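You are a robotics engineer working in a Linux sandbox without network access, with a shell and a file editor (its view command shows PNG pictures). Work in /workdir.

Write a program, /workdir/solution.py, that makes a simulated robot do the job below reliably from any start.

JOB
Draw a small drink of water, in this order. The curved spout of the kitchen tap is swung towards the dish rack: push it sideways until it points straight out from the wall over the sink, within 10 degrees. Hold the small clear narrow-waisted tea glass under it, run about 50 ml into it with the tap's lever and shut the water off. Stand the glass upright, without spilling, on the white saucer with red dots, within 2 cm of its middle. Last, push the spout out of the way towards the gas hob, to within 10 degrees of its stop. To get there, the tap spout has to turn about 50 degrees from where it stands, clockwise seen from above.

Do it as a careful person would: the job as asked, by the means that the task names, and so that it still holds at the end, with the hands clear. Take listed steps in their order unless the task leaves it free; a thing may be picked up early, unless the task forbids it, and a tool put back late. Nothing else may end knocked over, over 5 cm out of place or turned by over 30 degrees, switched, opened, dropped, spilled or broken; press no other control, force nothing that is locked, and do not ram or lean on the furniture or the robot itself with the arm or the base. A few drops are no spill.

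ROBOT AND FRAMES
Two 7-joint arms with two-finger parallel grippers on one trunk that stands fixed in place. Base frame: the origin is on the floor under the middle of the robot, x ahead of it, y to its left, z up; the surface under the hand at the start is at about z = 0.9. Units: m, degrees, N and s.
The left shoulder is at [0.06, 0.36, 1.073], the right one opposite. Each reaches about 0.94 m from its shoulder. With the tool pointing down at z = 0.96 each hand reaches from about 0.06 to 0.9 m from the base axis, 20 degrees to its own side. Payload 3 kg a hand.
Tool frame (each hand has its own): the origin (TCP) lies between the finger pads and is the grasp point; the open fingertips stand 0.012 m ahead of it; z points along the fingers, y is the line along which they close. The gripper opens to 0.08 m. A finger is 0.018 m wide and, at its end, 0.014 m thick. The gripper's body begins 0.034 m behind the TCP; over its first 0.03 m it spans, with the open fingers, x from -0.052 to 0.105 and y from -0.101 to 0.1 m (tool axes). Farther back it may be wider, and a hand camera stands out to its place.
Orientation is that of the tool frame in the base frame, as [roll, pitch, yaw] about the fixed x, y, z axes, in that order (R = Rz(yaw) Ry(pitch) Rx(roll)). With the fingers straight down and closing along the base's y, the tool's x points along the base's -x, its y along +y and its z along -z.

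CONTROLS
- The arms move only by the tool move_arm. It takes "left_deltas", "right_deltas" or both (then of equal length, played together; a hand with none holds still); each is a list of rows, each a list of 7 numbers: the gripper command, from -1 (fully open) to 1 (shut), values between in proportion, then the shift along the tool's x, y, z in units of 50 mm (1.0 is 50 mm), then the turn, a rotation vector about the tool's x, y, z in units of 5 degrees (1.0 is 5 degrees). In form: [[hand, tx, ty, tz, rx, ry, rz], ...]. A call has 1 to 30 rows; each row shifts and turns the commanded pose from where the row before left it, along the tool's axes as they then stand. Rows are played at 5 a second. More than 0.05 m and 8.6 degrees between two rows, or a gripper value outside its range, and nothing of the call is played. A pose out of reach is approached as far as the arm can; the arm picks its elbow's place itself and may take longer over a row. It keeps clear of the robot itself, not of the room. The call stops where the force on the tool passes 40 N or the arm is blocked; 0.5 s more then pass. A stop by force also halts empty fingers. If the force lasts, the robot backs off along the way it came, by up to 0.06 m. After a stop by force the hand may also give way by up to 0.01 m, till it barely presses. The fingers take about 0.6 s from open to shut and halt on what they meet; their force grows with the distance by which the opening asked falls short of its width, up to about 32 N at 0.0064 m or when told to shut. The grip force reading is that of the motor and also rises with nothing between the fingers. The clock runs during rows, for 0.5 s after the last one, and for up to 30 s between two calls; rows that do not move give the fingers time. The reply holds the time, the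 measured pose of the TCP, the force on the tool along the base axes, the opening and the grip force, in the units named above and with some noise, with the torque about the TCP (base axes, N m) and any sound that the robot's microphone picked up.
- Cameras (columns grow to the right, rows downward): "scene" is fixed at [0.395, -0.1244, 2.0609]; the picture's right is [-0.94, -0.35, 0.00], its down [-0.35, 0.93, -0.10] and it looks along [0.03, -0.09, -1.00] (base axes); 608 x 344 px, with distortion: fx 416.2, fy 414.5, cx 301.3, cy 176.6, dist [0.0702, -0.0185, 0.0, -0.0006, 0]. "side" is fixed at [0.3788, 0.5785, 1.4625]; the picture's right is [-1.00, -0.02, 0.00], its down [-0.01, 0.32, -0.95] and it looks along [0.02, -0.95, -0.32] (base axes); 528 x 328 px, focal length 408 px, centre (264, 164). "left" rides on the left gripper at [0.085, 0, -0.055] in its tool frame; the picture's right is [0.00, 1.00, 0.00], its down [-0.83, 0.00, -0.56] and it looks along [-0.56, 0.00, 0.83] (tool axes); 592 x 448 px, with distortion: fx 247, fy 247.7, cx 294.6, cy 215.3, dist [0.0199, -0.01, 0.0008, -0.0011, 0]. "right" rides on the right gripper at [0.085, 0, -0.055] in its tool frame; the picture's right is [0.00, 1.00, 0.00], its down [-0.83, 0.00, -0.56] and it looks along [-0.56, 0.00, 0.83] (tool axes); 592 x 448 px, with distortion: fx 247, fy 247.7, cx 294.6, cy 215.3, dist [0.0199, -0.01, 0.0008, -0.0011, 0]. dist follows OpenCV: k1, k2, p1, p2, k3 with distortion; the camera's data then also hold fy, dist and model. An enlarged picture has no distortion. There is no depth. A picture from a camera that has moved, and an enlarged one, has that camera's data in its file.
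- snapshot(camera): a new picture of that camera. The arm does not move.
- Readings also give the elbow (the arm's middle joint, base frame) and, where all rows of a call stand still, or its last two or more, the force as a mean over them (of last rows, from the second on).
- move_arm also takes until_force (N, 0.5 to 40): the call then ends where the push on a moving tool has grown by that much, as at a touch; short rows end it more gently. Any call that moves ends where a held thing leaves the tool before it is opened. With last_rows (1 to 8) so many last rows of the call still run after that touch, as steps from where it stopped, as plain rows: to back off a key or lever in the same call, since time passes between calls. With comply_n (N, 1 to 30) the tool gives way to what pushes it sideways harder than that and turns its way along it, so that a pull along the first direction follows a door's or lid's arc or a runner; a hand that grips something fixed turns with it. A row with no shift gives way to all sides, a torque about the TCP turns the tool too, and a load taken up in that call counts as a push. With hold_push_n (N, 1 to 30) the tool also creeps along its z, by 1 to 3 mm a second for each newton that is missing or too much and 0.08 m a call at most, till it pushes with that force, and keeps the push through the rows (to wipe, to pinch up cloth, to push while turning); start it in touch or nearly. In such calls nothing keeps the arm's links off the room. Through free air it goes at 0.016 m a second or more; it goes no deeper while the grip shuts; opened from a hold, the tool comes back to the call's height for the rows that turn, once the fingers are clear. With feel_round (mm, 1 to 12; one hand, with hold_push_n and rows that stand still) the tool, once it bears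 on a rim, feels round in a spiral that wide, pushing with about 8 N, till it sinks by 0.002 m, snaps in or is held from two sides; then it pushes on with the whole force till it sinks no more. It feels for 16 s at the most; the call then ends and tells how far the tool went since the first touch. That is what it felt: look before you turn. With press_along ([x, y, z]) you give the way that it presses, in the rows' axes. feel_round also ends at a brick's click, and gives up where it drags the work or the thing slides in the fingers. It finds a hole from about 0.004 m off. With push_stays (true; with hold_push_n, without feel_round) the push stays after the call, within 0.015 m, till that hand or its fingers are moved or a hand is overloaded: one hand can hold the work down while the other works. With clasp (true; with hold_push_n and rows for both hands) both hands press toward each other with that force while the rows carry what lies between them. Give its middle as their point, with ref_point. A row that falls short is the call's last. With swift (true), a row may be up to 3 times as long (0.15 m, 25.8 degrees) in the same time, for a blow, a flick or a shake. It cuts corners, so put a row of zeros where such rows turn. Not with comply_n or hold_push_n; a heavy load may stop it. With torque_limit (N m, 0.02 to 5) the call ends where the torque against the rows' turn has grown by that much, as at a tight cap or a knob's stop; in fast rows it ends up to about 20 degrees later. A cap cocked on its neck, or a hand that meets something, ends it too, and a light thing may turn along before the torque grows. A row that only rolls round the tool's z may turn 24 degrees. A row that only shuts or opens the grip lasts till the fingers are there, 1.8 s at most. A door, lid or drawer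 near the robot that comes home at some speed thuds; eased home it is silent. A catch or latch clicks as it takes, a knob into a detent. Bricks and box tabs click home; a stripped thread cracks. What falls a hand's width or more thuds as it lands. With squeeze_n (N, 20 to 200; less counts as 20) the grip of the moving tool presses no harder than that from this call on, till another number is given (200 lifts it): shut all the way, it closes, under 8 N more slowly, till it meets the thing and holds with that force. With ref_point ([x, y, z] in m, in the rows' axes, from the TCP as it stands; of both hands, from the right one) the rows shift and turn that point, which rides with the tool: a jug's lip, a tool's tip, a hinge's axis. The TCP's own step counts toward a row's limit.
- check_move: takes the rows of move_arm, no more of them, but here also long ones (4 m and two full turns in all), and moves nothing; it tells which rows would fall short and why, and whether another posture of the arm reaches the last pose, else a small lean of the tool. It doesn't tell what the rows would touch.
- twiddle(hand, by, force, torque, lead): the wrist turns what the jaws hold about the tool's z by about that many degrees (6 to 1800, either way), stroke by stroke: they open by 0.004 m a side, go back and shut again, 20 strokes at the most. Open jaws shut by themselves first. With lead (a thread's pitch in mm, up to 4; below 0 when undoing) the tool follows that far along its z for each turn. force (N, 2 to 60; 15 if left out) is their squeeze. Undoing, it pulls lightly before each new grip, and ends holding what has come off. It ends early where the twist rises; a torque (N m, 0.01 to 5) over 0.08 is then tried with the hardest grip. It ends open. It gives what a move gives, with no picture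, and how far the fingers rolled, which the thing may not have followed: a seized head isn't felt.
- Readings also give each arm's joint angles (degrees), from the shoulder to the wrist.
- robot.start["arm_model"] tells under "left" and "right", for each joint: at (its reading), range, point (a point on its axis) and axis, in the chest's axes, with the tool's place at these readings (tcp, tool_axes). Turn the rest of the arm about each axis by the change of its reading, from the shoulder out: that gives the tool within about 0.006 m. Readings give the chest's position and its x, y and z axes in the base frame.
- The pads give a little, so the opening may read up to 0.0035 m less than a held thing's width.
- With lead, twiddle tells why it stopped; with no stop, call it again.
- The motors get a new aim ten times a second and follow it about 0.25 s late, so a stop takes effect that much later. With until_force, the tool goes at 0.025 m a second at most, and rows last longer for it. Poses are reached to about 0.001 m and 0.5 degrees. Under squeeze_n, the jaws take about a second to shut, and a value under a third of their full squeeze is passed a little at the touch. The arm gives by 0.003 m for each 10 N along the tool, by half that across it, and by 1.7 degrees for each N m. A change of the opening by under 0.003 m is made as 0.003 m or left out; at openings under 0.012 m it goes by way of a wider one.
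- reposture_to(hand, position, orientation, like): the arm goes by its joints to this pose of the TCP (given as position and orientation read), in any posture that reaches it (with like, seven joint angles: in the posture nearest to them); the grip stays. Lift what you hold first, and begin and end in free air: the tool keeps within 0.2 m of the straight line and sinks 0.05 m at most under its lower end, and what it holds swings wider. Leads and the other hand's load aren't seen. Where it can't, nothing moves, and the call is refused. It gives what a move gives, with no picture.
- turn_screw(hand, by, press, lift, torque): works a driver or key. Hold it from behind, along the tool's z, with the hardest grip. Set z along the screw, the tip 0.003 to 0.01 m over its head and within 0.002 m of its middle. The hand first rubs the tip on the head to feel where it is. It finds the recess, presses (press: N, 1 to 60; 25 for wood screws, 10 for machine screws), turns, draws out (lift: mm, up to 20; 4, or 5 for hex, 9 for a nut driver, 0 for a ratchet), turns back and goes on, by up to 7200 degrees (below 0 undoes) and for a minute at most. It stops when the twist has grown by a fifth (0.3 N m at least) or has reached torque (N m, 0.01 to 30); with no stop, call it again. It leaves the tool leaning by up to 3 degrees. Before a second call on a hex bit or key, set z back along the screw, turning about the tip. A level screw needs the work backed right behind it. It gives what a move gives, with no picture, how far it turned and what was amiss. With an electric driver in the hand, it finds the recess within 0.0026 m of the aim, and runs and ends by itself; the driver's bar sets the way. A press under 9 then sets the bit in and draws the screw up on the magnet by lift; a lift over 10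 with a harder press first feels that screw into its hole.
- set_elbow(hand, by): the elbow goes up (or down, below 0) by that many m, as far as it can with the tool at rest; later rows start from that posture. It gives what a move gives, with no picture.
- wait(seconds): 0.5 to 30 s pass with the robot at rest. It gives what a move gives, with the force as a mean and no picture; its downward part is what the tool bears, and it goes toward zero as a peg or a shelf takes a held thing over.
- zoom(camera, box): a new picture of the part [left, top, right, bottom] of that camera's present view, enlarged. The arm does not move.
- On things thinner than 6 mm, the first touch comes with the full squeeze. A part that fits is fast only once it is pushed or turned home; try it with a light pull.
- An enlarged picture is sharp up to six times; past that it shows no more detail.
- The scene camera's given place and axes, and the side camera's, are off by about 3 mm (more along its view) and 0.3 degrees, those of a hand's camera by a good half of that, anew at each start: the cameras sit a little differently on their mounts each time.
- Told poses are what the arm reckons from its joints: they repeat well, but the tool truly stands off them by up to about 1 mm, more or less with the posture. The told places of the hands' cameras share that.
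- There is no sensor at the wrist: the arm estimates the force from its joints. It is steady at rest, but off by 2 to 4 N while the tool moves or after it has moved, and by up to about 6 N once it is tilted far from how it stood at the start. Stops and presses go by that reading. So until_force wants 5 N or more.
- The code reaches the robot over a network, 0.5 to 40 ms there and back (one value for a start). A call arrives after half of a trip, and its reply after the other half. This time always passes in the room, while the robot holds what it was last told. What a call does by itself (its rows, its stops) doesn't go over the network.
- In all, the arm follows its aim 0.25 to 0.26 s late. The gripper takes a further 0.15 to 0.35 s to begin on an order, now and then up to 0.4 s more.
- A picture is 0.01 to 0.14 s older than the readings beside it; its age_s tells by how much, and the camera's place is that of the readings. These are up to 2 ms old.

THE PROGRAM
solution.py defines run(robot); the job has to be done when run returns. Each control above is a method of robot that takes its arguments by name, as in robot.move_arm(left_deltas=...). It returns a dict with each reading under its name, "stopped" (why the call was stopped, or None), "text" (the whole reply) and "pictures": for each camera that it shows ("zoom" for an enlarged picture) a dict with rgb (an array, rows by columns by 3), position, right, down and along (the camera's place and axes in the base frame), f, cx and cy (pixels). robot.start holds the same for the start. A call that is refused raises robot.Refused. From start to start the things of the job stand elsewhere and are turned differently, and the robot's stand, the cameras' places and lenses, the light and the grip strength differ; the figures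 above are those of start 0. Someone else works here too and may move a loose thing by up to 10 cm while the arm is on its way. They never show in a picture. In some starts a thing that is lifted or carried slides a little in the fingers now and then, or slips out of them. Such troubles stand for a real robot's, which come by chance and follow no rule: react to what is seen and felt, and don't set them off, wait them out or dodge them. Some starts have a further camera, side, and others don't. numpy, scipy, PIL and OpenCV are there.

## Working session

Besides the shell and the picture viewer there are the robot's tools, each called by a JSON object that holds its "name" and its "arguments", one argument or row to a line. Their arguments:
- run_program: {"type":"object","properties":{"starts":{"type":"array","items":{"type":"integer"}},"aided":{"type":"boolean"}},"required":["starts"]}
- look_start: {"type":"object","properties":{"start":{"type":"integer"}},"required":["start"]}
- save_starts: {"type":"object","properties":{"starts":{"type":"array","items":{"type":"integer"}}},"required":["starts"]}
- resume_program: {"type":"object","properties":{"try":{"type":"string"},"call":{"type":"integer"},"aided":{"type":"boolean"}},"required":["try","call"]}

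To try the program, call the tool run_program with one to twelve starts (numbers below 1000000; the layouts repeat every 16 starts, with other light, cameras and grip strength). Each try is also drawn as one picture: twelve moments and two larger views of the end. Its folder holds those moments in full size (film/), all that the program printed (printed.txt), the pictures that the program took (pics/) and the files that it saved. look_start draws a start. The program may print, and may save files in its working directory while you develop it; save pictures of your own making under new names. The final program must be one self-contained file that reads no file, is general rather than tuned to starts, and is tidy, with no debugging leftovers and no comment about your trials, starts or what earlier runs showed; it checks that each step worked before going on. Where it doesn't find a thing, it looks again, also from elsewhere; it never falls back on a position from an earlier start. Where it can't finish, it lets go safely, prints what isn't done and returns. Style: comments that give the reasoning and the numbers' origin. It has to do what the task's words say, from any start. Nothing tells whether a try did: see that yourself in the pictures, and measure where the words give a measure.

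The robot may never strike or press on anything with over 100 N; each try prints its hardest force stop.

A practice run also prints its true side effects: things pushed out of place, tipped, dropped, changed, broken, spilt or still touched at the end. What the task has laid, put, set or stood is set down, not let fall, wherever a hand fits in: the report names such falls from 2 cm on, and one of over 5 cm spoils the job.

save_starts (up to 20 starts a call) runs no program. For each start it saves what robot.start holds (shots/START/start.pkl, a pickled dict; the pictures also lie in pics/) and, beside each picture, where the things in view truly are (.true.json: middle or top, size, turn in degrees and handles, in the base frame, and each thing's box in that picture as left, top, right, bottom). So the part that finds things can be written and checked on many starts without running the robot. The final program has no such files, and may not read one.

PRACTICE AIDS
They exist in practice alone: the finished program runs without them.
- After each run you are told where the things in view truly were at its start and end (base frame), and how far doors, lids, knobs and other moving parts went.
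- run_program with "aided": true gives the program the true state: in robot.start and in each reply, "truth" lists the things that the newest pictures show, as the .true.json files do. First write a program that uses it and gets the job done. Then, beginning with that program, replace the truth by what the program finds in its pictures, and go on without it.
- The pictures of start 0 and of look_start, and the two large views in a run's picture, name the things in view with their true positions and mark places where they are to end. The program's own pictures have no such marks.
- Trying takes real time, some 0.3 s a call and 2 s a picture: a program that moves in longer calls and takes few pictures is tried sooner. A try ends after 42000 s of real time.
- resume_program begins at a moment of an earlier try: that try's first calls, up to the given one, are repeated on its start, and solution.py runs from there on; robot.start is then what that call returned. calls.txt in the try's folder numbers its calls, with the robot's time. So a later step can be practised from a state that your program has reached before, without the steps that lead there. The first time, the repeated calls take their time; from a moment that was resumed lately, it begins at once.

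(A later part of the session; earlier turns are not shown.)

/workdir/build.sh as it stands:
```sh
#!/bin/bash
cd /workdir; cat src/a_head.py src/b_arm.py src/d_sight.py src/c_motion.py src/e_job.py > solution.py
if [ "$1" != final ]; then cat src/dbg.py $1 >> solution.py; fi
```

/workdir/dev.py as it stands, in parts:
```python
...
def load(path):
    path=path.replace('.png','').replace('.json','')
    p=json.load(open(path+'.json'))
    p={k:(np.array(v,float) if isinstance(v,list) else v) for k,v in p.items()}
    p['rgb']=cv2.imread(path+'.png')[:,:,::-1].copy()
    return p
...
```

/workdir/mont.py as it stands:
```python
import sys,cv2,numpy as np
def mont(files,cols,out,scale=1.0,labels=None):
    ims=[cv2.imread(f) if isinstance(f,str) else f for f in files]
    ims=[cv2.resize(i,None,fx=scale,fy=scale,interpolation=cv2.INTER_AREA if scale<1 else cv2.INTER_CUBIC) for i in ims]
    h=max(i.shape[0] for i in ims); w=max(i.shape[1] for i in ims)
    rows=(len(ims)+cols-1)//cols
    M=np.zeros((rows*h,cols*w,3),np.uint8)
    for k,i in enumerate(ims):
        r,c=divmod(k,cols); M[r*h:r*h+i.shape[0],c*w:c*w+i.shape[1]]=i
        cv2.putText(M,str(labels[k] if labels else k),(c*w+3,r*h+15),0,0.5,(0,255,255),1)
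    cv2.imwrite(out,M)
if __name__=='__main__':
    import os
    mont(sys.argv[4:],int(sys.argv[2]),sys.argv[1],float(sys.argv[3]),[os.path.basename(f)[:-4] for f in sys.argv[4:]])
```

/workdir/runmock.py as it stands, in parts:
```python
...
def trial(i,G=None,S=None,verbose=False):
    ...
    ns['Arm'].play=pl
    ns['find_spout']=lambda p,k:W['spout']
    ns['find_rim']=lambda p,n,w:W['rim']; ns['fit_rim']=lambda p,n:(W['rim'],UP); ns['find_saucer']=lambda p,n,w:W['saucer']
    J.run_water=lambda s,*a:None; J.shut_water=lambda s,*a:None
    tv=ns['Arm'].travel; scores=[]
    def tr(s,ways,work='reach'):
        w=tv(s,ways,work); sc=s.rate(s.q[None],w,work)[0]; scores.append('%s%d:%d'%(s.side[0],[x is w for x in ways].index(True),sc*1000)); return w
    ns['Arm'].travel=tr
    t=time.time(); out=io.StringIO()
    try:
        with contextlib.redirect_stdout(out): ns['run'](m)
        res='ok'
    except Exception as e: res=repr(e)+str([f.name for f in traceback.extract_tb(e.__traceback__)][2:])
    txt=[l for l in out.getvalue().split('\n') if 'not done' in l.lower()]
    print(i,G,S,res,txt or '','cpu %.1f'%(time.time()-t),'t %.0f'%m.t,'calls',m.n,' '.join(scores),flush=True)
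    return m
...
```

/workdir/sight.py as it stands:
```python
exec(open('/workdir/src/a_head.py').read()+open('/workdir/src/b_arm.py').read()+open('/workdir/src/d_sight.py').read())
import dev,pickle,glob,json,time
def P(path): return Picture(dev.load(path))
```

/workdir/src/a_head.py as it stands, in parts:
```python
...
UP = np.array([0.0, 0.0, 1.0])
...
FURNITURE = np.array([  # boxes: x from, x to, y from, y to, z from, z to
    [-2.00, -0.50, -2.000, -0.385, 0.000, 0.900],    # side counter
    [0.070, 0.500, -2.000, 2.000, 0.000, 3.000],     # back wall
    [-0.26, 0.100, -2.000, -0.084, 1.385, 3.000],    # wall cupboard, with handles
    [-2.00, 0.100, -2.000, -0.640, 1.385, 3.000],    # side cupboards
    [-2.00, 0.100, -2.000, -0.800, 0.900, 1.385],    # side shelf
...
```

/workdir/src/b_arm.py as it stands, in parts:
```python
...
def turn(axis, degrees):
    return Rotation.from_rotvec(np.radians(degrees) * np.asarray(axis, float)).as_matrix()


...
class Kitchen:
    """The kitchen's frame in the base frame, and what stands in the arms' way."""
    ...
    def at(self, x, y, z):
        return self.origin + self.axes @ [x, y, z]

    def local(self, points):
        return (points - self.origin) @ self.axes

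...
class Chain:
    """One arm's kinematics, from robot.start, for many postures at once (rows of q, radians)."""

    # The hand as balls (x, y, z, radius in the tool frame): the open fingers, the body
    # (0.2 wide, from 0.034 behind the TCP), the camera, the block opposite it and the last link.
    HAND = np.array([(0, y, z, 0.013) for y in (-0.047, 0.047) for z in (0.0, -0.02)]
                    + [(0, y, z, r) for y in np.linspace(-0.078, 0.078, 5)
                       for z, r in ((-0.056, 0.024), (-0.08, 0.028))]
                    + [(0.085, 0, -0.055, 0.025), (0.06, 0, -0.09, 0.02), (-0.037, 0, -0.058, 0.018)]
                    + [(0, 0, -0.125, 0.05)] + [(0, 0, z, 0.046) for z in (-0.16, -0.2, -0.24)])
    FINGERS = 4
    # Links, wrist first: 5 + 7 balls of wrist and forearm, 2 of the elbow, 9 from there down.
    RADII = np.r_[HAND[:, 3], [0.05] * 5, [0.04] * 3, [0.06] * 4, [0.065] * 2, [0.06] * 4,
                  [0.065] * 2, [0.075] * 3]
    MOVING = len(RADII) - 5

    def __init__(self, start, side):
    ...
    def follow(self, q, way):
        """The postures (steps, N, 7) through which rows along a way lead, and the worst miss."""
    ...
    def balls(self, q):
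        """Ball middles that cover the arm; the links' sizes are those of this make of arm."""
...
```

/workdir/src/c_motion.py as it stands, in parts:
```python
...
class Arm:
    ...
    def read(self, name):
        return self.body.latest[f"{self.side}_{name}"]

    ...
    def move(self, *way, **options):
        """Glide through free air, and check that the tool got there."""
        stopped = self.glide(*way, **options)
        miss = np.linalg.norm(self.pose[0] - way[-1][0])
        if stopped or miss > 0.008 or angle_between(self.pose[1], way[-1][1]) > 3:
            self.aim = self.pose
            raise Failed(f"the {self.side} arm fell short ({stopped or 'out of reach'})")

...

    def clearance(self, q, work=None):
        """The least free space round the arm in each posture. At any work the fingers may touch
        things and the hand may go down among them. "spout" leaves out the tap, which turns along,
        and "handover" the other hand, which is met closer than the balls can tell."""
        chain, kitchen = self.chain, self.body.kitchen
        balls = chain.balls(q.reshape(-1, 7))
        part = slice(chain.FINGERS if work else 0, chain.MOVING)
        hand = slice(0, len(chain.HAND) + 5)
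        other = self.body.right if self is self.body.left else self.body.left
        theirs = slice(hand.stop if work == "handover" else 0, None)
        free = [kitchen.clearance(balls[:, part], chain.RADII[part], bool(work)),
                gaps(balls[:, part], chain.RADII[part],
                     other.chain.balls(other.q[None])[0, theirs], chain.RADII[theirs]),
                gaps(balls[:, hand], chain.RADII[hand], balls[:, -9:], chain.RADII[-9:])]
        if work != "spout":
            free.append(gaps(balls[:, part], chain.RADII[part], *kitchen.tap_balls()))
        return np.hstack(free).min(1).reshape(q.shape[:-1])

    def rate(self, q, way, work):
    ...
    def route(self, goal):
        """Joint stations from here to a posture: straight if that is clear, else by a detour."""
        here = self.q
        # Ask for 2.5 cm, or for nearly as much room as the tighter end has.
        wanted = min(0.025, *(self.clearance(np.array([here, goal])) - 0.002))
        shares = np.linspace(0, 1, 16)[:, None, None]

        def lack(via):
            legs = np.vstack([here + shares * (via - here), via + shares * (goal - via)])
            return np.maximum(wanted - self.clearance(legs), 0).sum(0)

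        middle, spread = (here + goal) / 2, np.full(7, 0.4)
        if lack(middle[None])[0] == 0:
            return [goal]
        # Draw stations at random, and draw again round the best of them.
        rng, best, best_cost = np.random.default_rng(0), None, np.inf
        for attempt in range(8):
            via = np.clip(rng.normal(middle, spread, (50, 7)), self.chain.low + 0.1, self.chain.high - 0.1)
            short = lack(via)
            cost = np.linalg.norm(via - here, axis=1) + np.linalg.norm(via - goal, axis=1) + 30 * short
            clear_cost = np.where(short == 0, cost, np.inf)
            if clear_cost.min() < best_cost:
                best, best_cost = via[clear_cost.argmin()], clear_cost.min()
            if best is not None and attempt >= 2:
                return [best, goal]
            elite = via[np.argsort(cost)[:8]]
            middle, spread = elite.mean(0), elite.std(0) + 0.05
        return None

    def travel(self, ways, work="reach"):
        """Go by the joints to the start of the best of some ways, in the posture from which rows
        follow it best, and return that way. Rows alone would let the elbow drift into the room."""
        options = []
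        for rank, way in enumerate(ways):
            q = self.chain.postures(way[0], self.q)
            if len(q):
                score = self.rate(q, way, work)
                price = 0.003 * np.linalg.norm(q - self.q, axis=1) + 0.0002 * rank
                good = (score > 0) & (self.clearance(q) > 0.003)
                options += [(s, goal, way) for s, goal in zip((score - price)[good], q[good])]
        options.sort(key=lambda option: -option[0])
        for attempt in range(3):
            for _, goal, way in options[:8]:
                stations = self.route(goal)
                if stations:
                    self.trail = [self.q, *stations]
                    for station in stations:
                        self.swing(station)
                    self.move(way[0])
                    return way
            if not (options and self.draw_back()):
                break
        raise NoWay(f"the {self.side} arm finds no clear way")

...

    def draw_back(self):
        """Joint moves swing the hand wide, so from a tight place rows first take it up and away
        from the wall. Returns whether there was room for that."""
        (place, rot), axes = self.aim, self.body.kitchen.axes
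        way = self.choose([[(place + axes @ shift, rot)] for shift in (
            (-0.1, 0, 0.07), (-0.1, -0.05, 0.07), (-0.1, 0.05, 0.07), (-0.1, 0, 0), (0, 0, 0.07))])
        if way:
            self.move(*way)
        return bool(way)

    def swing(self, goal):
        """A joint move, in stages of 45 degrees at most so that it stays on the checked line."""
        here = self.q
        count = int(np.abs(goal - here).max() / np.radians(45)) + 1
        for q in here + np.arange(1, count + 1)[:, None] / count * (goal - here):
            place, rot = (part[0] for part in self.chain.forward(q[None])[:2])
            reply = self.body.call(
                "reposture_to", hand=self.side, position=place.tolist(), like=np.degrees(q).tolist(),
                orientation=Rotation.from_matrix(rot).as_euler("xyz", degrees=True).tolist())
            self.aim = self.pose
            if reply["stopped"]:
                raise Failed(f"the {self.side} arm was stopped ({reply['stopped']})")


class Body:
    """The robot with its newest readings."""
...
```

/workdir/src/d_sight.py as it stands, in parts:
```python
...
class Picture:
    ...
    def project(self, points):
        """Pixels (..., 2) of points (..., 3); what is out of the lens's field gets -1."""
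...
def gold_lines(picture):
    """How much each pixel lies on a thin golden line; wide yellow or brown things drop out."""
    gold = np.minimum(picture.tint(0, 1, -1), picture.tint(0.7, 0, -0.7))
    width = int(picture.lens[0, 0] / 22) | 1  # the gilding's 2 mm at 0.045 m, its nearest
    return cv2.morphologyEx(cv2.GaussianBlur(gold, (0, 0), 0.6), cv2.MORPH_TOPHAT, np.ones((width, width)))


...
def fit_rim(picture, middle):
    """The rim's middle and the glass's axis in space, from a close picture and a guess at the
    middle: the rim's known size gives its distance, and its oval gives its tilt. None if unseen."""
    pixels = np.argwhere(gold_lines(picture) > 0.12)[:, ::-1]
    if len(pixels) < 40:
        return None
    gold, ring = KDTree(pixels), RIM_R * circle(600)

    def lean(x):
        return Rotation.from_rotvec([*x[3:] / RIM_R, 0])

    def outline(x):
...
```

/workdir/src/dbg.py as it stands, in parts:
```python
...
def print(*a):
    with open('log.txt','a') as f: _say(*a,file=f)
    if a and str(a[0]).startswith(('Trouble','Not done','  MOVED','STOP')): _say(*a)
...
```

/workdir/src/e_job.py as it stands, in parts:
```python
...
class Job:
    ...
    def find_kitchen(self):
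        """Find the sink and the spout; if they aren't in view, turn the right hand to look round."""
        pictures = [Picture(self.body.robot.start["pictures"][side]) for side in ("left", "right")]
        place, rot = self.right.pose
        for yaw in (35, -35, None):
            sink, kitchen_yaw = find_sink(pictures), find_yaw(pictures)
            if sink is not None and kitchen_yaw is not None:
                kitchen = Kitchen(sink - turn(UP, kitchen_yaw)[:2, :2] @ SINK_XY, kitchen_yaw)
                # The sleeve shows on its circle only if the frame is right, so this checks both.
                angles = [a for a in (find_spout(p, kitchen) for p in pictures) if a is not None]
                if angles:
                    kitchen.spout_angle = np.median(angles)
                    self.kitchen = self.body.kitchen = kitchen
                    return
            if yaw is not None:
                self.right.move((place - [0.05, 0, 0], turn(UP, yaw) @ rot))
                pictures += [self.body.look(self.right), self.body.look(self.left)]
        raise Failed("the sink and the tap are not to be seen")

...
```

View /workdir/v/m.png

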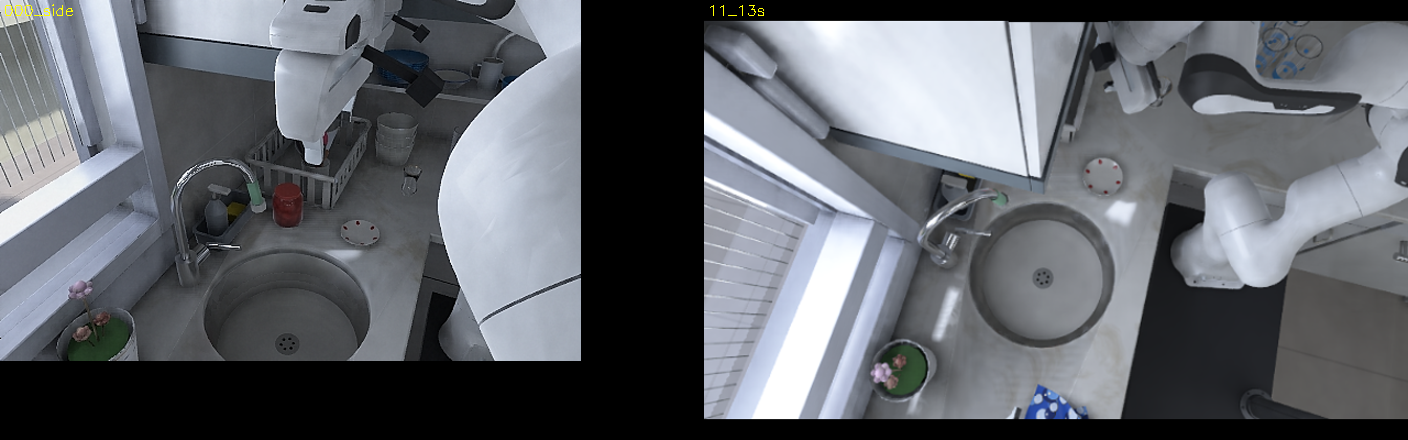

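```bash
cd /workdir && cat > t33.py <<'E'
from sight import *
st=pickle.load(open('shots/11/start.pkl','rb')); c=Chain(st,'right'); k=Kitchen((0.7023,-0.1522),0); k.spout_angle=50
a,b=np.radians([[12, -43, -25, 119, -21, 88, -30],[32, -55, -37, 130, -33, 76, -32]])
FURNITURE[2,0]=-0.232
for s in np.linspace(0.5,1.7,9):
    q=a+s*(b-a); B=c.balls(q[None])[0]; f=k.clearance(B[:c.MOVING],c.RADII[:c.MOVING],False); print(round(s,2),[(int(i),float(f[i].round(3))) for i in f.argsort()[:4]],k.local(B[f.argmin()]).round(3))
p=P('shots/11/pics/000_side.png'); im=cv2.resize(np.uint8(np.clip(p.rgb*110,0,255))[...,::-1],None,fx=2.2,fy=2.2)
def line(a,b,col):
    x=(p.project(np.array([k.at(*a),k.at(*b)]))+.5)*2.2; cv2.line(im,tuple(x[0].astype(int).tolist()),tuple(x[1].astype(int).tolist()),col,1)
line((-0.232,-0.084,1.385),(0.07,-0.084,1.385),(0,0,255)); line((-0.232,-0.084,1.385),(-0.232,-0.64,1.385),(0,0,255)); line((-0.232,-0.084,1.385),(-0.232,-0.084,1.6),(0,0,255))
cv2.imwrite('v/m.png',im[:400])
# start clearances
exec(open('src/c_motion.py').read()); FURNITURE[2,0]=-0.26
for i in range(36):
    st=pickle.load(open(f'shots/{i}/start.pkl','rb'))
    T=[t for f in glob.glob(f'shots/{i}/pics/*.true.json') for t in json.load(open(f))['things'] if t['name']=='tap spout'][0]['pivot'][:2]
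    B=Body(type('R',(),{'start':st})); B.kitchen=Kitchen(T,0); B.kitchen.spout_angle=50
    print(i,[int(1000*a.clearance(a.q[None])[0]) for a in (B.left,B.right)],end='; ')
E
python3 t33.py
```

```text
0.5 [(4, 0.025), (5, 0.026), (16, 0.036), (7, 0.042)] [-0.279 -0.459  1.369]
0.65 [(5, 0.018), (4, 0.021), (16, 0.036), (7, 0.037)] [-0.278 -0.453  1.384]
0.8 [(5, 0.011), (4, 0.02), (7, 0.033), (16, 0.038)] [-0.27  -0.448  1.376]
0.95 [(5, 0.007), (4, 0.022), (7, 0.03), (17, 0.038)] [-0.262 -0.441  1.366]
1.1 [(5, 0.007), (4, 0.028), (7, 0.029), (17, 0.033)] [-0.253 -0.433  1.357]
1.25 [(5, 0.012), (17, 0.029), (7, 0.032), (4, 0.036)] [-0.243 -0.424  1.347]
1.4 [(5, 0.021), (17, 0.027), (7, 0.037), (18, 0.04)] [-0.234 -0.412  1.336]
1.55 [(17, 0.027), (5, 0.031), (18, 0.035), (7, 0.045)] [-0.297 -0.349  1.345]
1.7 [(17, 0.029), (18, 0.032), (5, 0.042), (19, 0.047)] [-0.292 -0.339  1.333]
0 [95, 43]; 1 [86, 26]; 2 [102, 34]; 3 [156, 48]; 4 [85, 36]; 5 [151, 16]; 6 [132, 47]; 7 [102, 73]; 8 [123, 50]; 9 [88, 84]; 10 [138, 28]; 11 [85, -18]; 12 [184, 59]; 13 [167, 154]; 14 [205, 57]; 15 [91, 2]; 16 [84, 41]; 17 [86, -12]; 18 [96, 24]; 19 [122, 59]; 20 [87, 62]; 21 [140, 63]; 22 [132, 23]; 23 [137, 97]; 24 [143, 36]; 25 [83, 48]; 26 [139, 43]; 27 [73, -6]; 28 [218, 25]; 29 [155, 24]; 30 [206, 31]; 31 [85, 53]; 32 [104, 33]; 33 [88, 45]; 34 [100, 0]; 35 [199, 107]; 
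```

View /workdir/v/m.png

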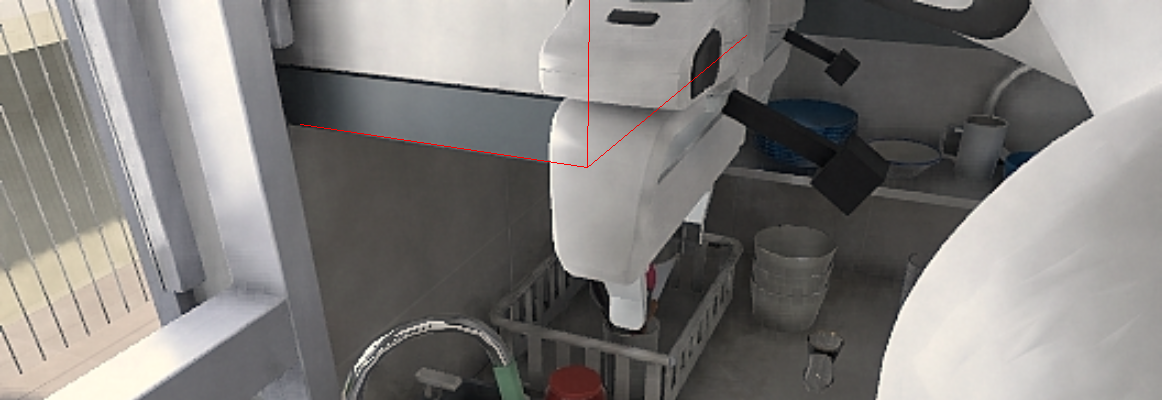

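```bash
cd /workdir && python3 - <<'E'
s=open('src/b_arm.py').read()
s=s.replace('''    # The hand as balls (x, y, z, radius in the tool frame): the open fingers, the body
    # (0.2 wide, from 0.034 behind the TCP), the camera, the block opposite it and the last link.
''','''    # The hand as balls (x, y, z, radius in the tool frame): the open fingers, the body (0.2 wide,
    # from 0.034 behind the TCP), its corners, the camera, the block opposite it and the last link.
''')
s=s.replace('''                    + [(0.085, 0, -0.055, 0.025)''','''                    + [(x, y, -0.09, 0.018) for x in (-0.015, 0.015) for y in (-0.087, 0.087)]
                    + [(0.085, 0, -0.055, 0.025)''')
open('src/b_arm.py','w').write(s)
s=open('src/c_motion.py').read()
s=s.replace('''    def clearance(self, q, work=None):
        """The least free space round the arm in each posture. At any work the fingers may touch
''','''    def room(self, q, work=None):
        """The free space round each ball of the arm in each posture. At any work the fingers may touch
''')
s=s.replace('''        return np.hstack(free).min(1).reshape(q.shape[:-1])
''','''        return np.hstack(free).reshape(*q.shape[:-1], -1)

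    def clearance(self, q, work=None):
        return self.room(q, work).min(-1)
''')
s=s.replace('''        # Ask for 2.5 cm, or for nearly as much room as the tighter end has.
        wanted = min(0.025, *(self.clearance(np.array([here, goal])) - 0.002))
''','''        # Each ball is to keep 2.5 cm, or nearly as much room as it has at its tighter end.
        wanted = np.minimum(self.room(np.array([here, goal])).min(0) - 0.003, 0.025)
''')
s=s.replace('''            return np.maximum(wanted - self.clearance(legs), 0).sum(0)
''','''            return np.maximum(wanted - self.room(legs), 0).max(2).sum(0)
''')
s=s.replace('''        options = []
        for rank, way in enumerate(ways):
            q = self''','''        if self.clearance(self.q) < 0.012:
            self.draw_back()
        options = []
        for rank, way in enumerate(ways):
            q = self''')
a=s.index('    def draw_back(self):'); b=s.index('    def swing(self, goal):')
s=s[:a]+'''    def draw_back(self):
        """Joint moves swing the hand wide, so from a tight place rows first take it away from the
        wall, on a way that brings it no closer to anything near. Returns whether there was one."""
        (place, rot), axes = self.aim, self.body.kitchen.axes
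        for shift in ((-0.1, 0, 0.07), (-0.1, -0.05, 0.07), (-0.1, 0.05, 0.07), (-0.08, 0, 0), (0, 0, 0.07)):
            goal = place + axes @ shift, rot
            trace, miss = self.chain.follow(self.q[None], [self.aim, goal])
            room = self.room(trace[:, 0])
            if miss[0] < 0.002 and (room > np.minimum(room[0] - 0.002, 0.012)).all():
                self.move(goal)
                return True
        return False

'''+s[b:]
open('src/c_motion.py','w').write(s)
s=open('src/e_job.py').read()
s=s.replace('''                self.right.move((place - [0.05, 0, 0], turn(UP, yaw) @ rot))
''','''                back = place - [0.08, 0, 0]  # the wall cupboard may be close ahead
                self.right.move((back, rot), (back, turn(UP, yaw) @ rot))
''')
open('src/e_job.py','w').write(s)
s=open('runmock.py').read()
s=s.replace('''    t=time.time(); out=io.StringIO()''','''    db=ns['Arm'].draw_back
    def dbk(s): r=db(s); scores.append('%s-back%s'%(s.side[0],'' if r else '!')); return r
    ns['Arm'].draw_back=dbk
    t=time.time(); out=io.StringIO()''')
s=s.replace('''    print(i,G,S,res''','''    # least room to the big furniture (cupboards, wall, window, shelf) in joint moves and in rows
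    F=ns['FURNITURE'][[1,2,3,4,16,17]]; low={}
    for h,kind,q in m.trace:
        c=m.c[h]; p=jobs[0].kitchen.local(c.balls(q[h][None])[0,:c.MOVING])
        d=np.linalg.norm(p[:,None]-np.clip(p[:,None],F[:,::2],F[:,1::2]),axis=2)-c.RADII[:c.MOVING,None]
        low[kind]=min(low.get(kind,(9,)),(int(d.min()*1000),h[0],int(d.min(0).argmin())))
    scores.append(str(list(low.items())))
    print(i,G,S,res''')
open('runmock.py','w').write(s)
E
(OMP_NUM_THREADS=1 python3 runmock.py 0 1 2 3 4 5 6 7 17 27 > v/a.txt &  OMP_NUM_THREADS=1 python3 runmock.py 8 9 10 11 12 13 14 15 34 > v/b.txt; wait; cat v/a.txt v/b.txt | sed 's/None None //')
```

```text
0 ok  cpu 7.2 t 128 calls 77 l0:25 r3:33 r0:34 r1:30 l0:15 r0:25 r1:34 r9:10 l0:25 r4:34 [('joint', (9,)), ('row', (9,))]
1 ok  cpu 6.6 t 144 calls 86 l0:24 r3:33 r2:35 r13:12 l0:16 r0:25 r1:35 r4:28 l0:24 r4:33 [('joint', (9,)), ('row', (9,))]
2 ok  cpu 6.4 t 132 calls 80 l0:25 r3:33 r0:34 r12:33 l0:15 r0:25 r1:34 r9:28 l0:24 r4:34 [('joint', (9,)), ('row', (9,))]
3 ok  cpu 7.0 t 132 calls 80 l1:34 r4:34 r0:36 r3:33 l0:16 r0:25 r1:36 r0:35 l1:34 r4:34 [('joint', (9,)), ('row', (9,))]
4 ok  cpu 6.7 t 139 calls 84 l0:24 r3:33 r2:35 r6:29 l0:16 r0:25 r1:35 r9:31 l0:24 r4:33 [('joint', (9,)), ('row', (9,))]
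5 ok  cpu 7.4 t 136 calls 81 l2:33 r3:33 r0:34 r0:33 l0:16 r0:25 r1:34 r9:33 l2:33 r4:34 [('joint', (9,)), ('row', (9,))]
6 ok  cpu 6.7 t 140 calls 85 l2:33 r2:34 r0:35 r13:33 l0:16 r0:25 r1:35 r2:34 l2:33 r4:34 [('joint', (9,)), ('row', (9,))]
7 ok  cpu 7.0 t 142 calls 86 l1:33 r2:34 r0:35 r5:32 l0:16 r0:25 r1:35 r9:26 l1:33 r4:34 [('joint', (9,)), ('row', (9,))]
17 ok  cpu 6.6 t 146 calls 87 l0:24 r-back r3:33 r2:35 r13:12 l0:16 r0:25 r1:35 r4:28 l0:24 r4:33 [('joint', (9,)), ('row', (-12, 'r', 1))]
27 ok  cpu 6.7 t 140 calls 84 l0:25 r-back r3:33 r2:35 r2:22 l0:16 r0:25 r1:35 r4:32 l0:24 r4:33 [('joint', (9,)), ('row', (-6, 'r', 1))]
8 ok  cpu 6.5 t 134 calls 82 l1:33 r2:34 r0:36 r3:33 l0:16 r0:25 r1:36 r9:33 l1:33 r4:34 [('joint', (9,)), ('row', (9,))]
9 ok  cpu 7.7 t 137 calls 82 l1:27 r3:32 r2:35 r4:33 l0:16 r0:25 r1:35 r2:28 l1:27 r4:33 [('joint', (9,)), ('row', (9,))]
10 ok  cpu 7.3 t 135 calls 81 l1:33 r2:34 r0:35 r0:33 l0:16 r0:25 r1:35 r8:33 l1:33 r4:34 [('joint', (9,)), ('row', (9,))]
11 ok  cpu 6.6 t 140 calls 84 l0:24 r-back r3:33 r2:35 r2:22 l0:16 r0:25 r1:35 r4:31 l0:24 r4:33 [('joint', (9,)), ('row', (-18, 'r', 1))]
12 ok  cpu 8.2 t 134 calls 80 l1:35 r4:34 r0:36 r1:35 l0:13 r0:25 r1:36 r4:35 l1:35 r4:34 [('joint', (9,)), ('row', (9,))]
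13 ok  cpu 8.0 t 138 calls 83 l1:34 r4:34 r0:36 r0:34 l0:16 r0:25 r1:36 r0:34 l1:34 r4:34 [('joint', (9,)), ('row', (9,))]
14 ok  cpu 7.7 t 128 calls 78 l2:35 r4:34 r0:36 r1:33 l0:13 r0:25 r1:36 r4:33 l1:35 r4:34 [('joint', (9,)), ('row', (9,))]
15 ok  cpu 6.2 t 144 calls 87 l0:25 r-back r3:33 r2:35 r13:15 l0:16 r0:25 r1:35 r4:31 l0:24 r4:33 [('joint', (9,)), ('row', (1, 'r', 1))]
34 ok  cpu 6.4 t 139 calls 84 l0:24 r-back r3:34 r2:34 r6:29 l0:15 r0:25 r1:34 r9:25 l0:25 r4:33 [('joint', (9,)), ('row', (0, 'r', 1))]
```

```bash
cd /workdir && cat > rec.py <<'E'
from sight import *
import os
def records(pat,f):
    for d in sorted(glob.glob(pat)):
        if not os.path.exists(d+'/sight.jsonl'): continue
        idx={}
        for j in glob.glob(d+'/pics/*.json'):
            if 'true' in j: continue
            c=json.load(open(j)); idx[json.dumps([c['position'],c.get('age_s')])]=j[:-5]+'.png'
        for l in open(d+'/sight.jsonl'):
            r=json.loads(l)
            if r['f']!=f: continue
            path=idx.get(json.dumps(r['key']))
            if path is None: continue
            p=P(path); p.place=np.array(r['place']); r['args']=[np.array(a) for a in r['args']]
            yield path,p,r
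E
cat > t34.py <<'E'
from rec import *
src=open('src/d_sight.py').read()
import sys
variants={'old':"gold_lines(picture) > 0.12",
 'a05':"(lambda g:g>np.maximum(0.05,0.6*cv2.dilate(g,np.ones((5,5)))))(gold_lines(picture))",
 'a065':"(lambda g:g>np.maximum(0.065,0.5*cv2.dilate(g,np.ones((5,5)))))(gold_lines(picture))",
 'a04':"(lambda g:g>np.maximum(0.04,0.7*cv2.dilate(g,np.ones((7,7)))))(gold_lines(picture))"}
F={}
for k,v in variants.items():
    ns=dict(globals()); exec(src.replace("gold_lines(picture) > 0.12",v),ns); F[k]=ns['fit_rim']
for path,p,r in records('runs/021*','fit_rim'):
    o=[]
    for k,f in F.items():
        f.score=0; x=f(p,*r['args'])
        o.append('%.2f '%f.score+(' '.join('%4.1f'%e for e in (x[0]-r['glass']['centre']-[0,0,0.0425])*1000)+' t%4.1f'%np.degrees(np.arccos(x[1][2])) if x else ' '*20))
    print(path[14:16],path[-13:-10],r['glass']['tilt'],' | '.join(o))
E
python3 t34.py
```

```text
10 031 0 0.48                      | 1.00  1.9  1.7 -1.2 t 1.2 | 0.99  1.9  1.6 -1.2 t 1.2 | 1.00  1.9  1.6 -1.3 t 1.3
10 040 0 0.49                      | 1.00  1.8  1.7 -1.3 t 1.2 | 0.98  1.8  1.7 -1.2 t 1.2 | 1.00  1.9  1.7 -1.4 t 1.2
10 049 0 0.50                      | 1.00  1.6  1.6 -1.0 t 1.0 | 1.00  1.5  1.6 -0.9 t 1.0 | 0.99  1.7  1.6 -1.1 t 1.2
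10 058 0 0.43                      | 1.00  2.0  1.8 -1.4 t 1.1 | 1.00  2.1  1.9 -1.6 t 1.3 | 1.00  2.1  1.9 -1.6 t 1.3
10 067 0 0.46                      | 1.00  1.7  1.8 -1.3 t 1.1 | 1.00  1.7  1.8 -1.3 t 1.1 | 1.00  1.9  1.9 -1.5 t 1.3
12 032 1 0.97  1.1  4.8 -2.5 t 0.4 | 1.00  1.1  4.9 -2.5 t 0.5 | 1.00  1.2  5.0 -2.6 t 0.5 | 0.98  1.1  4.8 -2.5 t 0.4
12 038 0 0.92  2.6  1.9 -2.3 t 1.5 | 1.00  2.6  2.0 -2.3 t 1.6 | 1.00  2.5  1.9 -2.2 t 1.8 | 1.00  2.7  2.0 -2.4 t 1.6
12 040 0 0.82  2.1  1.5 -1.2 t 0.6 | 1.00  2.4  1.6 -1.5 t 0.8 | 0.99  2.4  1.6 -1.4 t 0.8 | 0.97  2.5  1.6 -1.5 t 0.9
12 043 0 0.81  1.6  1.4  0.5 t 0.6 | 1.00  1.6  1.4  0.4 t 0.6 | 0.97  1.4  1.3  0.5 t 0.5 | 0.95  1.5  1.4  0.5 t 0.6
12 046 10 0.80 10.0  5.3 -1.6 t 9.3 | 0.90  7.5  4.0 -0.5 t 9.7 | 0.86  7.6  4.1 -0.6 t 9.7 | 0.86  7.1  3.6 -0.3 t 9.9
12 049 1 0.72 -0.3  2.5  0.3 t 1.1 | 0.93 -1.1  1.7  0.6 t 0.3 | 0.90 -1.1  1.8  0.6 t 0.3 | 0.88 -1.0  1.0  0.7 t 0.3
12 054 1 0.76  0.2  2.1  0.9 t 0.7 | 0.85 -0.2  1.7  1.0 t 1.0 | 0.85 -0.1  1.9  1.0 t 1.0 | 0.85 -0.2  1.7  1.0 t 1.1
12 063 1 0.87  0.3  2.8 -0.4 t 0.4 | 1.00  0.3  2.9 -0.4 t 0.8 | 0.99  0.3  3.0 -0.5 t 0.7 | 0.98  0.3  2.9 -0.4 t 0.6
12 116 1 0.84 -0.2  3.1 -0.3 t 0.2 | 1.00 -0.2  3.1 -0.2 t 0.5 | 1.00 -0.2  3.1 -0.3 t 0.5 | 0.99 -0.2  3.1 -0.2 t 0.6
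12 119 1 0.98  0.0  2.9  0.2 t 0.3 | 1.00 -0.0  2.9  0.2 t 0.4 | 0.99  0.0  2.9  0.2 t 0.3 | 0.97  0.0  2.8  0.3 t 0.4
12 121 1 0.93 -0.0  2.7  0.7 t 0.4 | 0.97 -0.1  2.7  0.7 t 0.5 | 0.98 -0.1  2.7  0.8 t 0.5 | 0.94 -0.1  2.3  0.9 t 0.5
12 126 1 0.93 -0.7  2.4  0.5 t 0.4 | 0.96 -0.8  2.4  0.5 t 0.6 | 0.97 -0.8  2.2  0.6 t 0.4 | 0.92 -0.7  2.2  0.5 t 0.5
12 129 0 0.93 -1.0  1.0  0.3 t 0.2 | 1.00 -1.2  1.1  0.2 t 0.3 | 1.00 -1.1  1.0  0.3 t 0.2 | 0.95 -1.2  1.2  0.2 t 0.3
12 136 0 0.95 -1.8  2.4 -0.1 t 0.6 | 1.00 -1.9  2.4 -0.1 t 0.8 | 1.00 -1.8  2.5 -0.1 t 0.8 | 0.96 -1.8  2.3 -0.1 t 0.7
13 031 0 0.87  4.5  1.9 -2.9 t 1.4 | 1.00  4.5  1.9 -2.9 t 1.5 | 1.00  4.5  2.0 -2.8 t 1.4 | 0.99  4.4  1.9 -2.9 t 1.5
13 033 0 0.87  2.9  1.4 -1.3 t 0.9 | 1.00  3.1  1.5 -1.5 t 1.0 | 0.99  3.3  1.6 -1.6 t 1.0 | 0.98  3.1  1.5 -1.5 t 0.9
13 036 0 0.87  2.9  1.5  0.6 t 0.4 | 0.98  2.9  1.5  0.6 t 0.5 | 0.97  2.9  1.5  0.6 t 0.4 | 0.92  2.8  1.5  0.6 t 0.4
13 039 11 0.94 -3.7 -3.1 -0.5 t11.4 | 1.00 -3.6 -3.1 -0.5 t11.4 | 0.99 -3.5 -3.1 -0.6 t11.4 | 0.97 -3.4 -3.0 -0.6 t11.5
13 042 1 0.98  0.5  2.8 -0.6 t 0.9 | 0.80  0.4  2.7 -0.2 t 2.3 | 1.00  0.5  3.0 -0.7 t 0.8 | 0.94  0.5  2.8 -0.6 t 1.0
13 047 1 0.95 -0.3  2.1 -0.4 t 0.1 | 1.00 -0.2  2.2 -0.6 t 0.4 | 1.00 -0.2  2.3 -0.7 t 0.5 | 0.92 -0.3  2.0 -0.4 t 0.2
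13 056 1 0.99  0.6  2.7 -1.6 t 0.4 | 1.00  0.6  2.6 -1.6 t 0.3 | 1.00  0.6  2.6 -1.5 t 0.3 | 1.00  0.6  2.8 -1.9 t 0.5
13 119 1 0.99  0.0  3.2 -1.1 t 0.5 | 1.00  0.0  3.2 -1.0 t 0.5 | 1.00  0.0  3.2 -1.0 t 0.4 | 1.00  0.0  3.3 -1.2 t 0.5
13 122 1 0.99  0.2  3.0 -0.4 t 0.5 | 1.00  0.2  3.0 -0.3 t 0.5 | 1.00  0.2  3.0 -0.4 t 0.5 | 0.99  0.2  3.0 -0.3 t 0.4
13 124 1 0.96 -0.1  2.9 -0.1 t 0.4 | 0.98 -0.1  2.8 -0.1 t 0.4 | 0.98 -0.1  2.8 -0.1 t 0.4 | 0.94 -0.0  2.9 -0.1 t 0.4
13 129 1 0.96  0.5  2.7  0.7 t 0.5 | 0.98  0.5  2.8  0.7 t 0.2 | 0.99  0.4  2.6  0.8 t 0.4 | 0.95  0.5  2.6  0.7 t 0.3
13 133 0 0.95  1.9  2.0  0.1 t 0.5 | 1.00  1.6  1.5  0.3 t 0.4 | 1.00  1.6  1.5  0.3 t 0.4 | 0.98  1.6  1.5  0.3 t 0.5
13 136 0 0.95  1.6  1.4  0.1 t 0.2 | 1.00  1.4  0.9  0.3 t 0.1 | 1.00  1.4  1.0  0.3 t 0.1 | 0.99  1.3  0.9  0.4 t 0.1
13 144 0 1.00  1.7  2.4 -0.3 t 0.4 | 1.00  1.7  2.3 -0.2 t 0.4 | 1.00  1.7  2.5 -0.3 t 0.5 | 1.00  1.6  2.2 -0.1 t 0.2
14 031 0 0.92 -1.5  1.5  0.4 t 0.8 | 0.99 -1.5  1.5  0.4 t 0.9 | 0.99 -1.5  1.5  0.4 t 0.9 | 0.96 -1.6  1.5  0.6 t 0.8
14 033 0 0.92 -1.6  1.4  1.2 t 0.6 | 1.00 -1.6  1.3  1.2 t 0.6 | 0.99 -1.6  1.3  1.2 t 0.6 | 0.96 -1.6  1.4  1.3 t 0.5
14 036 0 0.85 -2.5  1.3  0.8 t 0.3 | 0.98 -2.3  1.3  0.8 t 0.3 | 0.96 -2.3  1.3  0.8 t 0.3 | 0.92 -2.4  1.5  0.8 t 0.3
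14 039 7 0.75 -5.2  3.5 -0.4 t 7.7 | 0.91 -5.8  3.7 -0.1 t 7.4 | 0.91 -5.8  3.6 -0.2 t 7.4 | 0.89 -5.8  3.6 -0.2 t 7.4
14 042 1 0.58                      | 0.64 -3.2 -3.5  4.1 t 5.3 | 0.62 -3.7 -5.2  5.6 t 6.2 | 0.72 -2.4 -1.3  1.9 t 2.8
14 047 1 0.69 -3.0 -3.7  2.9 t 3.2 | 0.78 -2.4 -1.9  1.5 t 2.3 | 0.77 -2.4 -1.9  1.4 t 2.2 | 0.87 -1.9 -0.6  0.1 t 0.2
14 056 1 0.84 -2.3 -0.7 -1.2 t 0.3 | 1.00 -2.2 -0.9 -0.9 t 0.5 | 1.00 -2.2 -0.8 -1.0 t 0.3 | 0.98 -2.3 -0.6 -1.2 t 0.6
14 112 1 0.90 -2.2 -1.3 -0.6 t 0.1 | 1.00 -2.2 -1.3 -0.7 t 0.4 | 1.00 -2.2 -1.3 -0.6 t 0.4 | 0.99 -2.2 -1.3 -0.6 t 0.2
14 114 1 0.97 -2.3 -1.3 -0.3 t 0.4 | 1.00 -2.2 -1.3 -0.4 t 0.3 | 1.00 -2.2 -1.3 -0.4 t 0.4 | 0.99 -2.2 -1.3 -0.3 t 0.2
14 117 1 0.96 -1.9 -1.8  0.2 t 0.4 | 0.99 -1.9 -1.7  0.2 t 0.3 | 0.99 -2.0 -1.8  0.2 t 0.3 | 0.95 -2.0 -2.0  0.2 t 0.3
14 121 1 0.82 -3.3 -1.5  0.1 t 1.5 | 0.85 -3.5 -1.6  0.2 t 1.2 | 0.86 -3.4 -1.4  0.1 t 1.4 | 0.81 -3.4 -1.6  0.2 t 1.3
14 124 1 0.79 -1.4 -1.7 -0.1 t 0.3 | 0.87 -1.3 -1.8 -0.0 t 0.3 | 0.88 -1.5 -1.5 -0.2 t 0.3 | 0.85 -1.3 -1.9  0.0 t 0.3
14 127 1 0.78 -1.3 -2.3  0.0 t 0.4 | 0.87 -1.4 -2.4  0.1 t 0.3 | 0.88 -1.4 -2.2 -0.1 t 0.3 | 0.84 -1.3 -2.6  0.1 t 0.3
14 135 0 0.96 -0.8 -2.6  1.0 t 0.8 | 0.99 -1.0 -2.4  0.8 t 1.0 | 0.99 -1.0 -2.4  0.8 t 1.0 | 0.97 -0.8 -2.6  1.0 t 1.0
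15 034 0 0.99 -2.1 -0.2 -1.8 t 0.9 | 1.00 -2.2 -0.2 -1.8 t 0.7 | 1.00 -2.2 -0.1 -1.9 t 0.8 | 0.98 -2.2 -0.2 -1.8 t 1.0
15 036 0 0.99 -1.6 -0.1 -1.3 t 0.2 | 1.00 -1.9  0.1 -1.4 t 0.7 | 1.00 -1.7 -0.0 -1.3 t 0.3 | 0.71 -3.1  1.0 -1.1 t 4.9
15 038 0 0.94 -1.5 -0.1  0.7 t 0.3 | 1.00 -1.1 -0.3  0.7 t 0.2 | 1.00 -1.1 -0.3  0.7 t 0.2 | 0.98 -1.5 -0.1  0.6 t 0.3
15 042 0 0.93 -1.2 -0.2  0.6 t 0.4 | 1.00 -0.8 -0.5  0.7 t 0.3 | 1.00 -0.8 -0.4  0.7 t 0.4 | 0.89  1.6 -2.7  1.5 t 0.7
15 045 1 0.90 -0.8  1.0  0.8 t 0.4 | 0.98 -1.0  1.2  0.7 t 0.2 | 0.97 -1.0  1.2  0.7 t 0.2 | 0.96 -1.0  1.3  0.7 t 0.2
15 052 1 0.91 -0.9  0.1  0.6 t 0.4 | 0.98 -1.1  0.1  0.6 t 0.3 | 0.97 -1.1 -0.0  0.7 t 0.3 | 0.92 -0.9 -0.9  0.8 t 0.3
15 060 1 0.98 -1.9  1.8 -0.7 t 0.6 | 1.00 -1.9  1.8 -0.7 t 0.5 | 1.00 -1.9  1.8 -0.8 t 0.5 | 0.99 -1.9  1.8 -0.7 t 0.4
15 124 0 0.97 -0.4  1.8 -0.5 t 0.4 | 1.00 -0.4  1.6 -0.3 t 0.5 | 1.00 -0.4  1.6 -0.2 t 0.4 | 0.97 -0.4  1.7 -0.3 t 0.3
15 127 0 0.99 -0.4  1.5 -0.1 t 0.4 | 1.00 -0.4  1.5 -0.1 t 0.4 | 1.00 -0.4  1.6 -0.1 t 0.5 | 0.98 -0.4  1.5 -0.0 t 0.5
15 129 0 0.97 -0.3  1.2  0.4 t 0.4 | 0.98 -0.3  1.2  0.5 t 0.5 | 0.99 -0.3  1.1  0.5 t 0.4 | 0.95 -0.2  1.3  0.4 t 0.5
15 134 1 0.95 -0.8  0.3  0.2 t 0.4 | 0.99 -0.8  0.4  0.2 t 0.3 | 0.98 -0.9  0.3  0.2 t 0.4 | 0.69  1.5 -11.0  3.9 t 3.5
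15 136 0 0.99 -1.1 -0.8  0.5 t 0.6 | 0.99 -1.0 -0.9  0.6 t 0.7 | 0.99 -1.0 -0.9  0.6 t 0.7 | 0.98 -1.0 -0.8  0.5 t 0.7
15 139 1 0.99 -1.0 -0.6  0.7 t 0.6 | 0.99 -0.9 -0.6  0.7 t 0.7 | 0.99 -0.8 -0.6  0.8 t 0.6 | 0.99 -0.9 -0.5  0.7 t 0.7
15 147 0 0.98 -1.6 -0.7 -0.6 t 0.7 | 1.00 -1.7 -0.7 -0.6 t 0.7 | 1.00 -1.7 -0.6 -0.6 t 0.7 | 0.99 -1.6 -0.8 -0.6 t 0.7
```

```bash
cd /workdir && for s in 12 14; do grep -v repo runs/021_start$s/log.txt | sed -n '/== pick_glass/,/== fill_glass/p' | cut -c1-170| sed -e "s/ q \[[^]]*\]//" | grep -v fit_rim | tail -n +3; done; python3 mont.py v/m.png 3 0.75 runs/021_start14/pics/0{36,39,42,47}_right.png runs/021_start12/pics/046_right.png runs/021_start13/pics/039_right.png
```

```text
   find_rim (([ 0.5388, -0.5819,  0.986 ]), 'err', ([0.8, 2.1, 0.5])) 0.51
#24 39.2 move r [0.5391, -0.5826, 1.0482] F [-2.4, 0.7, -0.2] w 0.0499 0.1  ([0.493, -0.512, 0.945], 6)  
#25 40.5 move r [0.5391, -0.5826, 1.0482] F [-2.4, 0.6, -0.3] w 0.0801 0.1  ([0.489, -0.51, 0.944], 1)  
#27 41.3 move r [0.5391, -0.5826, 1.0481] F [-2.4, 0.6, -0.3] w 0.0801 0.0  ([0.489, -0.509, 0.943], 0)  
#29 45.0 move r [0.4911, -0.5052, 1.046] F [0.9, -0.9, -1.1] w 0.0801 0.1  ([0.489, -0.509, 0.943], 0)  
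#30 45.9 move r [0.4911, -0.5052, 1.046] F [1.0, -1.0, -1.1] w 0.0801 0.1  ([0.489, -0.509, 0.943], 0)  
#32 48.4 move r [0.4916, -0.5071, 1.005] F [-1.5, -0.8, -0.3] w 0.0801 0.0  ([0.489, -0.509, 0.943], 0)  
#34 50.3 move r [0.4909, -0.508, 0.9779] F [-2.0, -1.0, -0.7] w 0.0801 0.0  ([0.489, -0.509, 0.943], 0)  
#36 52.8 move r [0.4908, -0.508, 0.9779] F [-1.8, -0.9, -0.5] w 0.0502 24.9  ([0.49, -0.509, 0.944], 1)  
#37 54.7 move r [0.4912, -0.5075, 1.028] F [-1.8, 0.0, -3.0] w 0.0512 24.8  ([0.484, -0.512, 0.992], 10)  
== pass_to_left
#39 60.1 move r [0.5476, -0.1502, 1.0313] F [-1.2, -0.7, -2.6] w 0.0512 25.0  ([0.549, -0.153, 0.994], 1)  
#41 61.0 move r [0.5465, -0.1477, 1.031] F [-1.4, -0.1, -1.5] w 0.0512 24.8  ([0.547, -0.15, 0.993], 1)  
#42 62.0 move l [0.4726, 0.171, 1.1401] F [-0.3, 1.5, -2.1] w 0.0801 0.2  ([0.547, -0.151, 0.994], 1)  
#44 64.7 move l [0.5565, -0.0504, 1.0172] F [-1.1, -1.0, -2.6] w 0.0801 0.2  ([0.547, -0.151, 0.994], 1)  
#46 66.7 move l [0.5501, -0.1095, 1.009] F [-1.4, 0.2, -3.5] w 0.0801 0.1  ([0.547, -0.151, 0.994], 1)  
   find_rim (([ 0.547 , -0.1481,  1.0374]), 'err', ([-0. ,  2.9,  0.9])) 0.26
#48 69.5 move l [0.5471, -0.1479, 1.0017] F [0.0, 1.7, -4.3] w 0.0801 0.0  ([0.547, -0.151, 0.994], 1)  
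#49 71.8 move l [0.5466, -0.1487, 1.0017] F [-0.2, 1.5, -4.8] w 0.0382 26.3  ([0.547, -0.151, 0.994], 1)  
#50 73.1 move r [0.5468, -0.1484, 1.0313] F [0.0, 0.1, -1.8] w 0.0801 0.1  ([0.547, -0.151, 0.994], 1)  
#51 74.8 move r [0.5466, -0.1479, 1.0916] F [-0.3, 0.2, -3.6] w 0.0801 0.1  ([0.547, -0.151, 0.994], 1)  
#53 76.6 move r [0.5167, -0.2784, 1.1113] F [0.9, 0.2, 0.3] w 0.0801 0.1  ([0.547, -0.151, 0.994], 1)  
== fill_glass
   find_rim (([ 0.4244, -0.5228,  0.986 ]), 'err', ([-1.6,  1.2,  0.5])) 0.62
#23 39.9 move r [0.4244, -0.523, 1.0479] F [1.5, 1.4, -1.5] w 0.0501 0.0  ([0.426, -0.524, 0.943], 0)  
#24 41.3 move r [0.4245, -0.523, 1.0478] F [1.7, 1.4, -1.6] w 0.0801 0.0  ([0.426, -0.524, 0.943], 0)  
#26 43.8 move r [0.4243, -0.5224, 1.0081] F [0.0, 0.8, -1.7] w 0.0801 0.1  ([0.426, -0.524, 0.943], 0)  
#28 45.7 move r [0.4242, -0.5228, 0.9777] F [-0.1, 0.7, -1.2] w 0.0801 0.1  ([0.426, -0.524, 0.943], 0)  
#30 48.2 move r [0.4241, -0.5227, 0.9778] F [-0.2, 0.7, -1.1] w 0.0504 27.5  ([0.426, -0.523, 0.944], 1)  
#31 50.1 move r [0.424, -0.5224, 1.0276] F [0.3, 0.6, -2.5] w 0.0501 26.7  ([0.432, -0.524, 0.983], 7)  
== pass_to_left
#33 56.0 move r [0.5503, -0.1513, 1.0366] F [0.4, 0.8, -1.9] w 0.0501 26.5  ([0.55, -0.149, 0.991], 1)  
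#35 56.9 move r [0.5502, -0.151, 1.0363] F [0.2, -0.4, -1.7] w 0.0501 26.6  ([0.55, -0.148, 0.991], 1)  
#36 57.8 move l [0.4732, 0.1723, 1.1402] F [1.5, 1.0, -1.0] w 0.0801 0.0  ([0.55, -0.148, 0.991], 1)  
#38 60.4 move l [0.5554, -0.0496, 1.0174] F [1.4, 1.7, -0.2] w 0.0801 0.1  ([0.55, -0.148, 0.991], 1)  
#40 62.5 move l [0.5484, -0.1122, 1.0076] F [1.1, 1.2, 0.1] w 0.0801 0.0  ([0.55, -0.148, 0.991], 1)  
   find_rim (([ 0.5488, -0.1489,  1.0364]), 'err', ([-1.2, -0.9,  2.9])) 0.26
#42 65.4 move l [0.545, -0.1507, 1.0006] F [1.2, 0.8, 0.7] w 0.0801 0.1  ([0.55, -0.148, 0.991], 1)  
#43 67.9 move l [0.5476, -0.1502, 1.0001] F [8.6, -0.2, 0.3] w 0.0386 26.3  ([0.548, -0.148, 0.991], 1)  
#44 70.1 move r [0.547, -0.1502, 1.0357] F [-0.3, 1.1, -2.6] w 0.0801 0.1  ([0.545, -0.149, 0.991], 1)  
#45 71.8 move r [0.55, -0.1505, 1.0966] F [-0.2, 0.2, -1.6] w 0.0801 0.0  ([0.545, -0.148, 0.991], 1)  
#47 73.7 move r [0.5184, -0.2804, 1.1178] F [-0.1, 1.0, -2.3] w 0.0801 0.0  ([0.545, -0.149, 0.991], 1)  
== fill_glass
```

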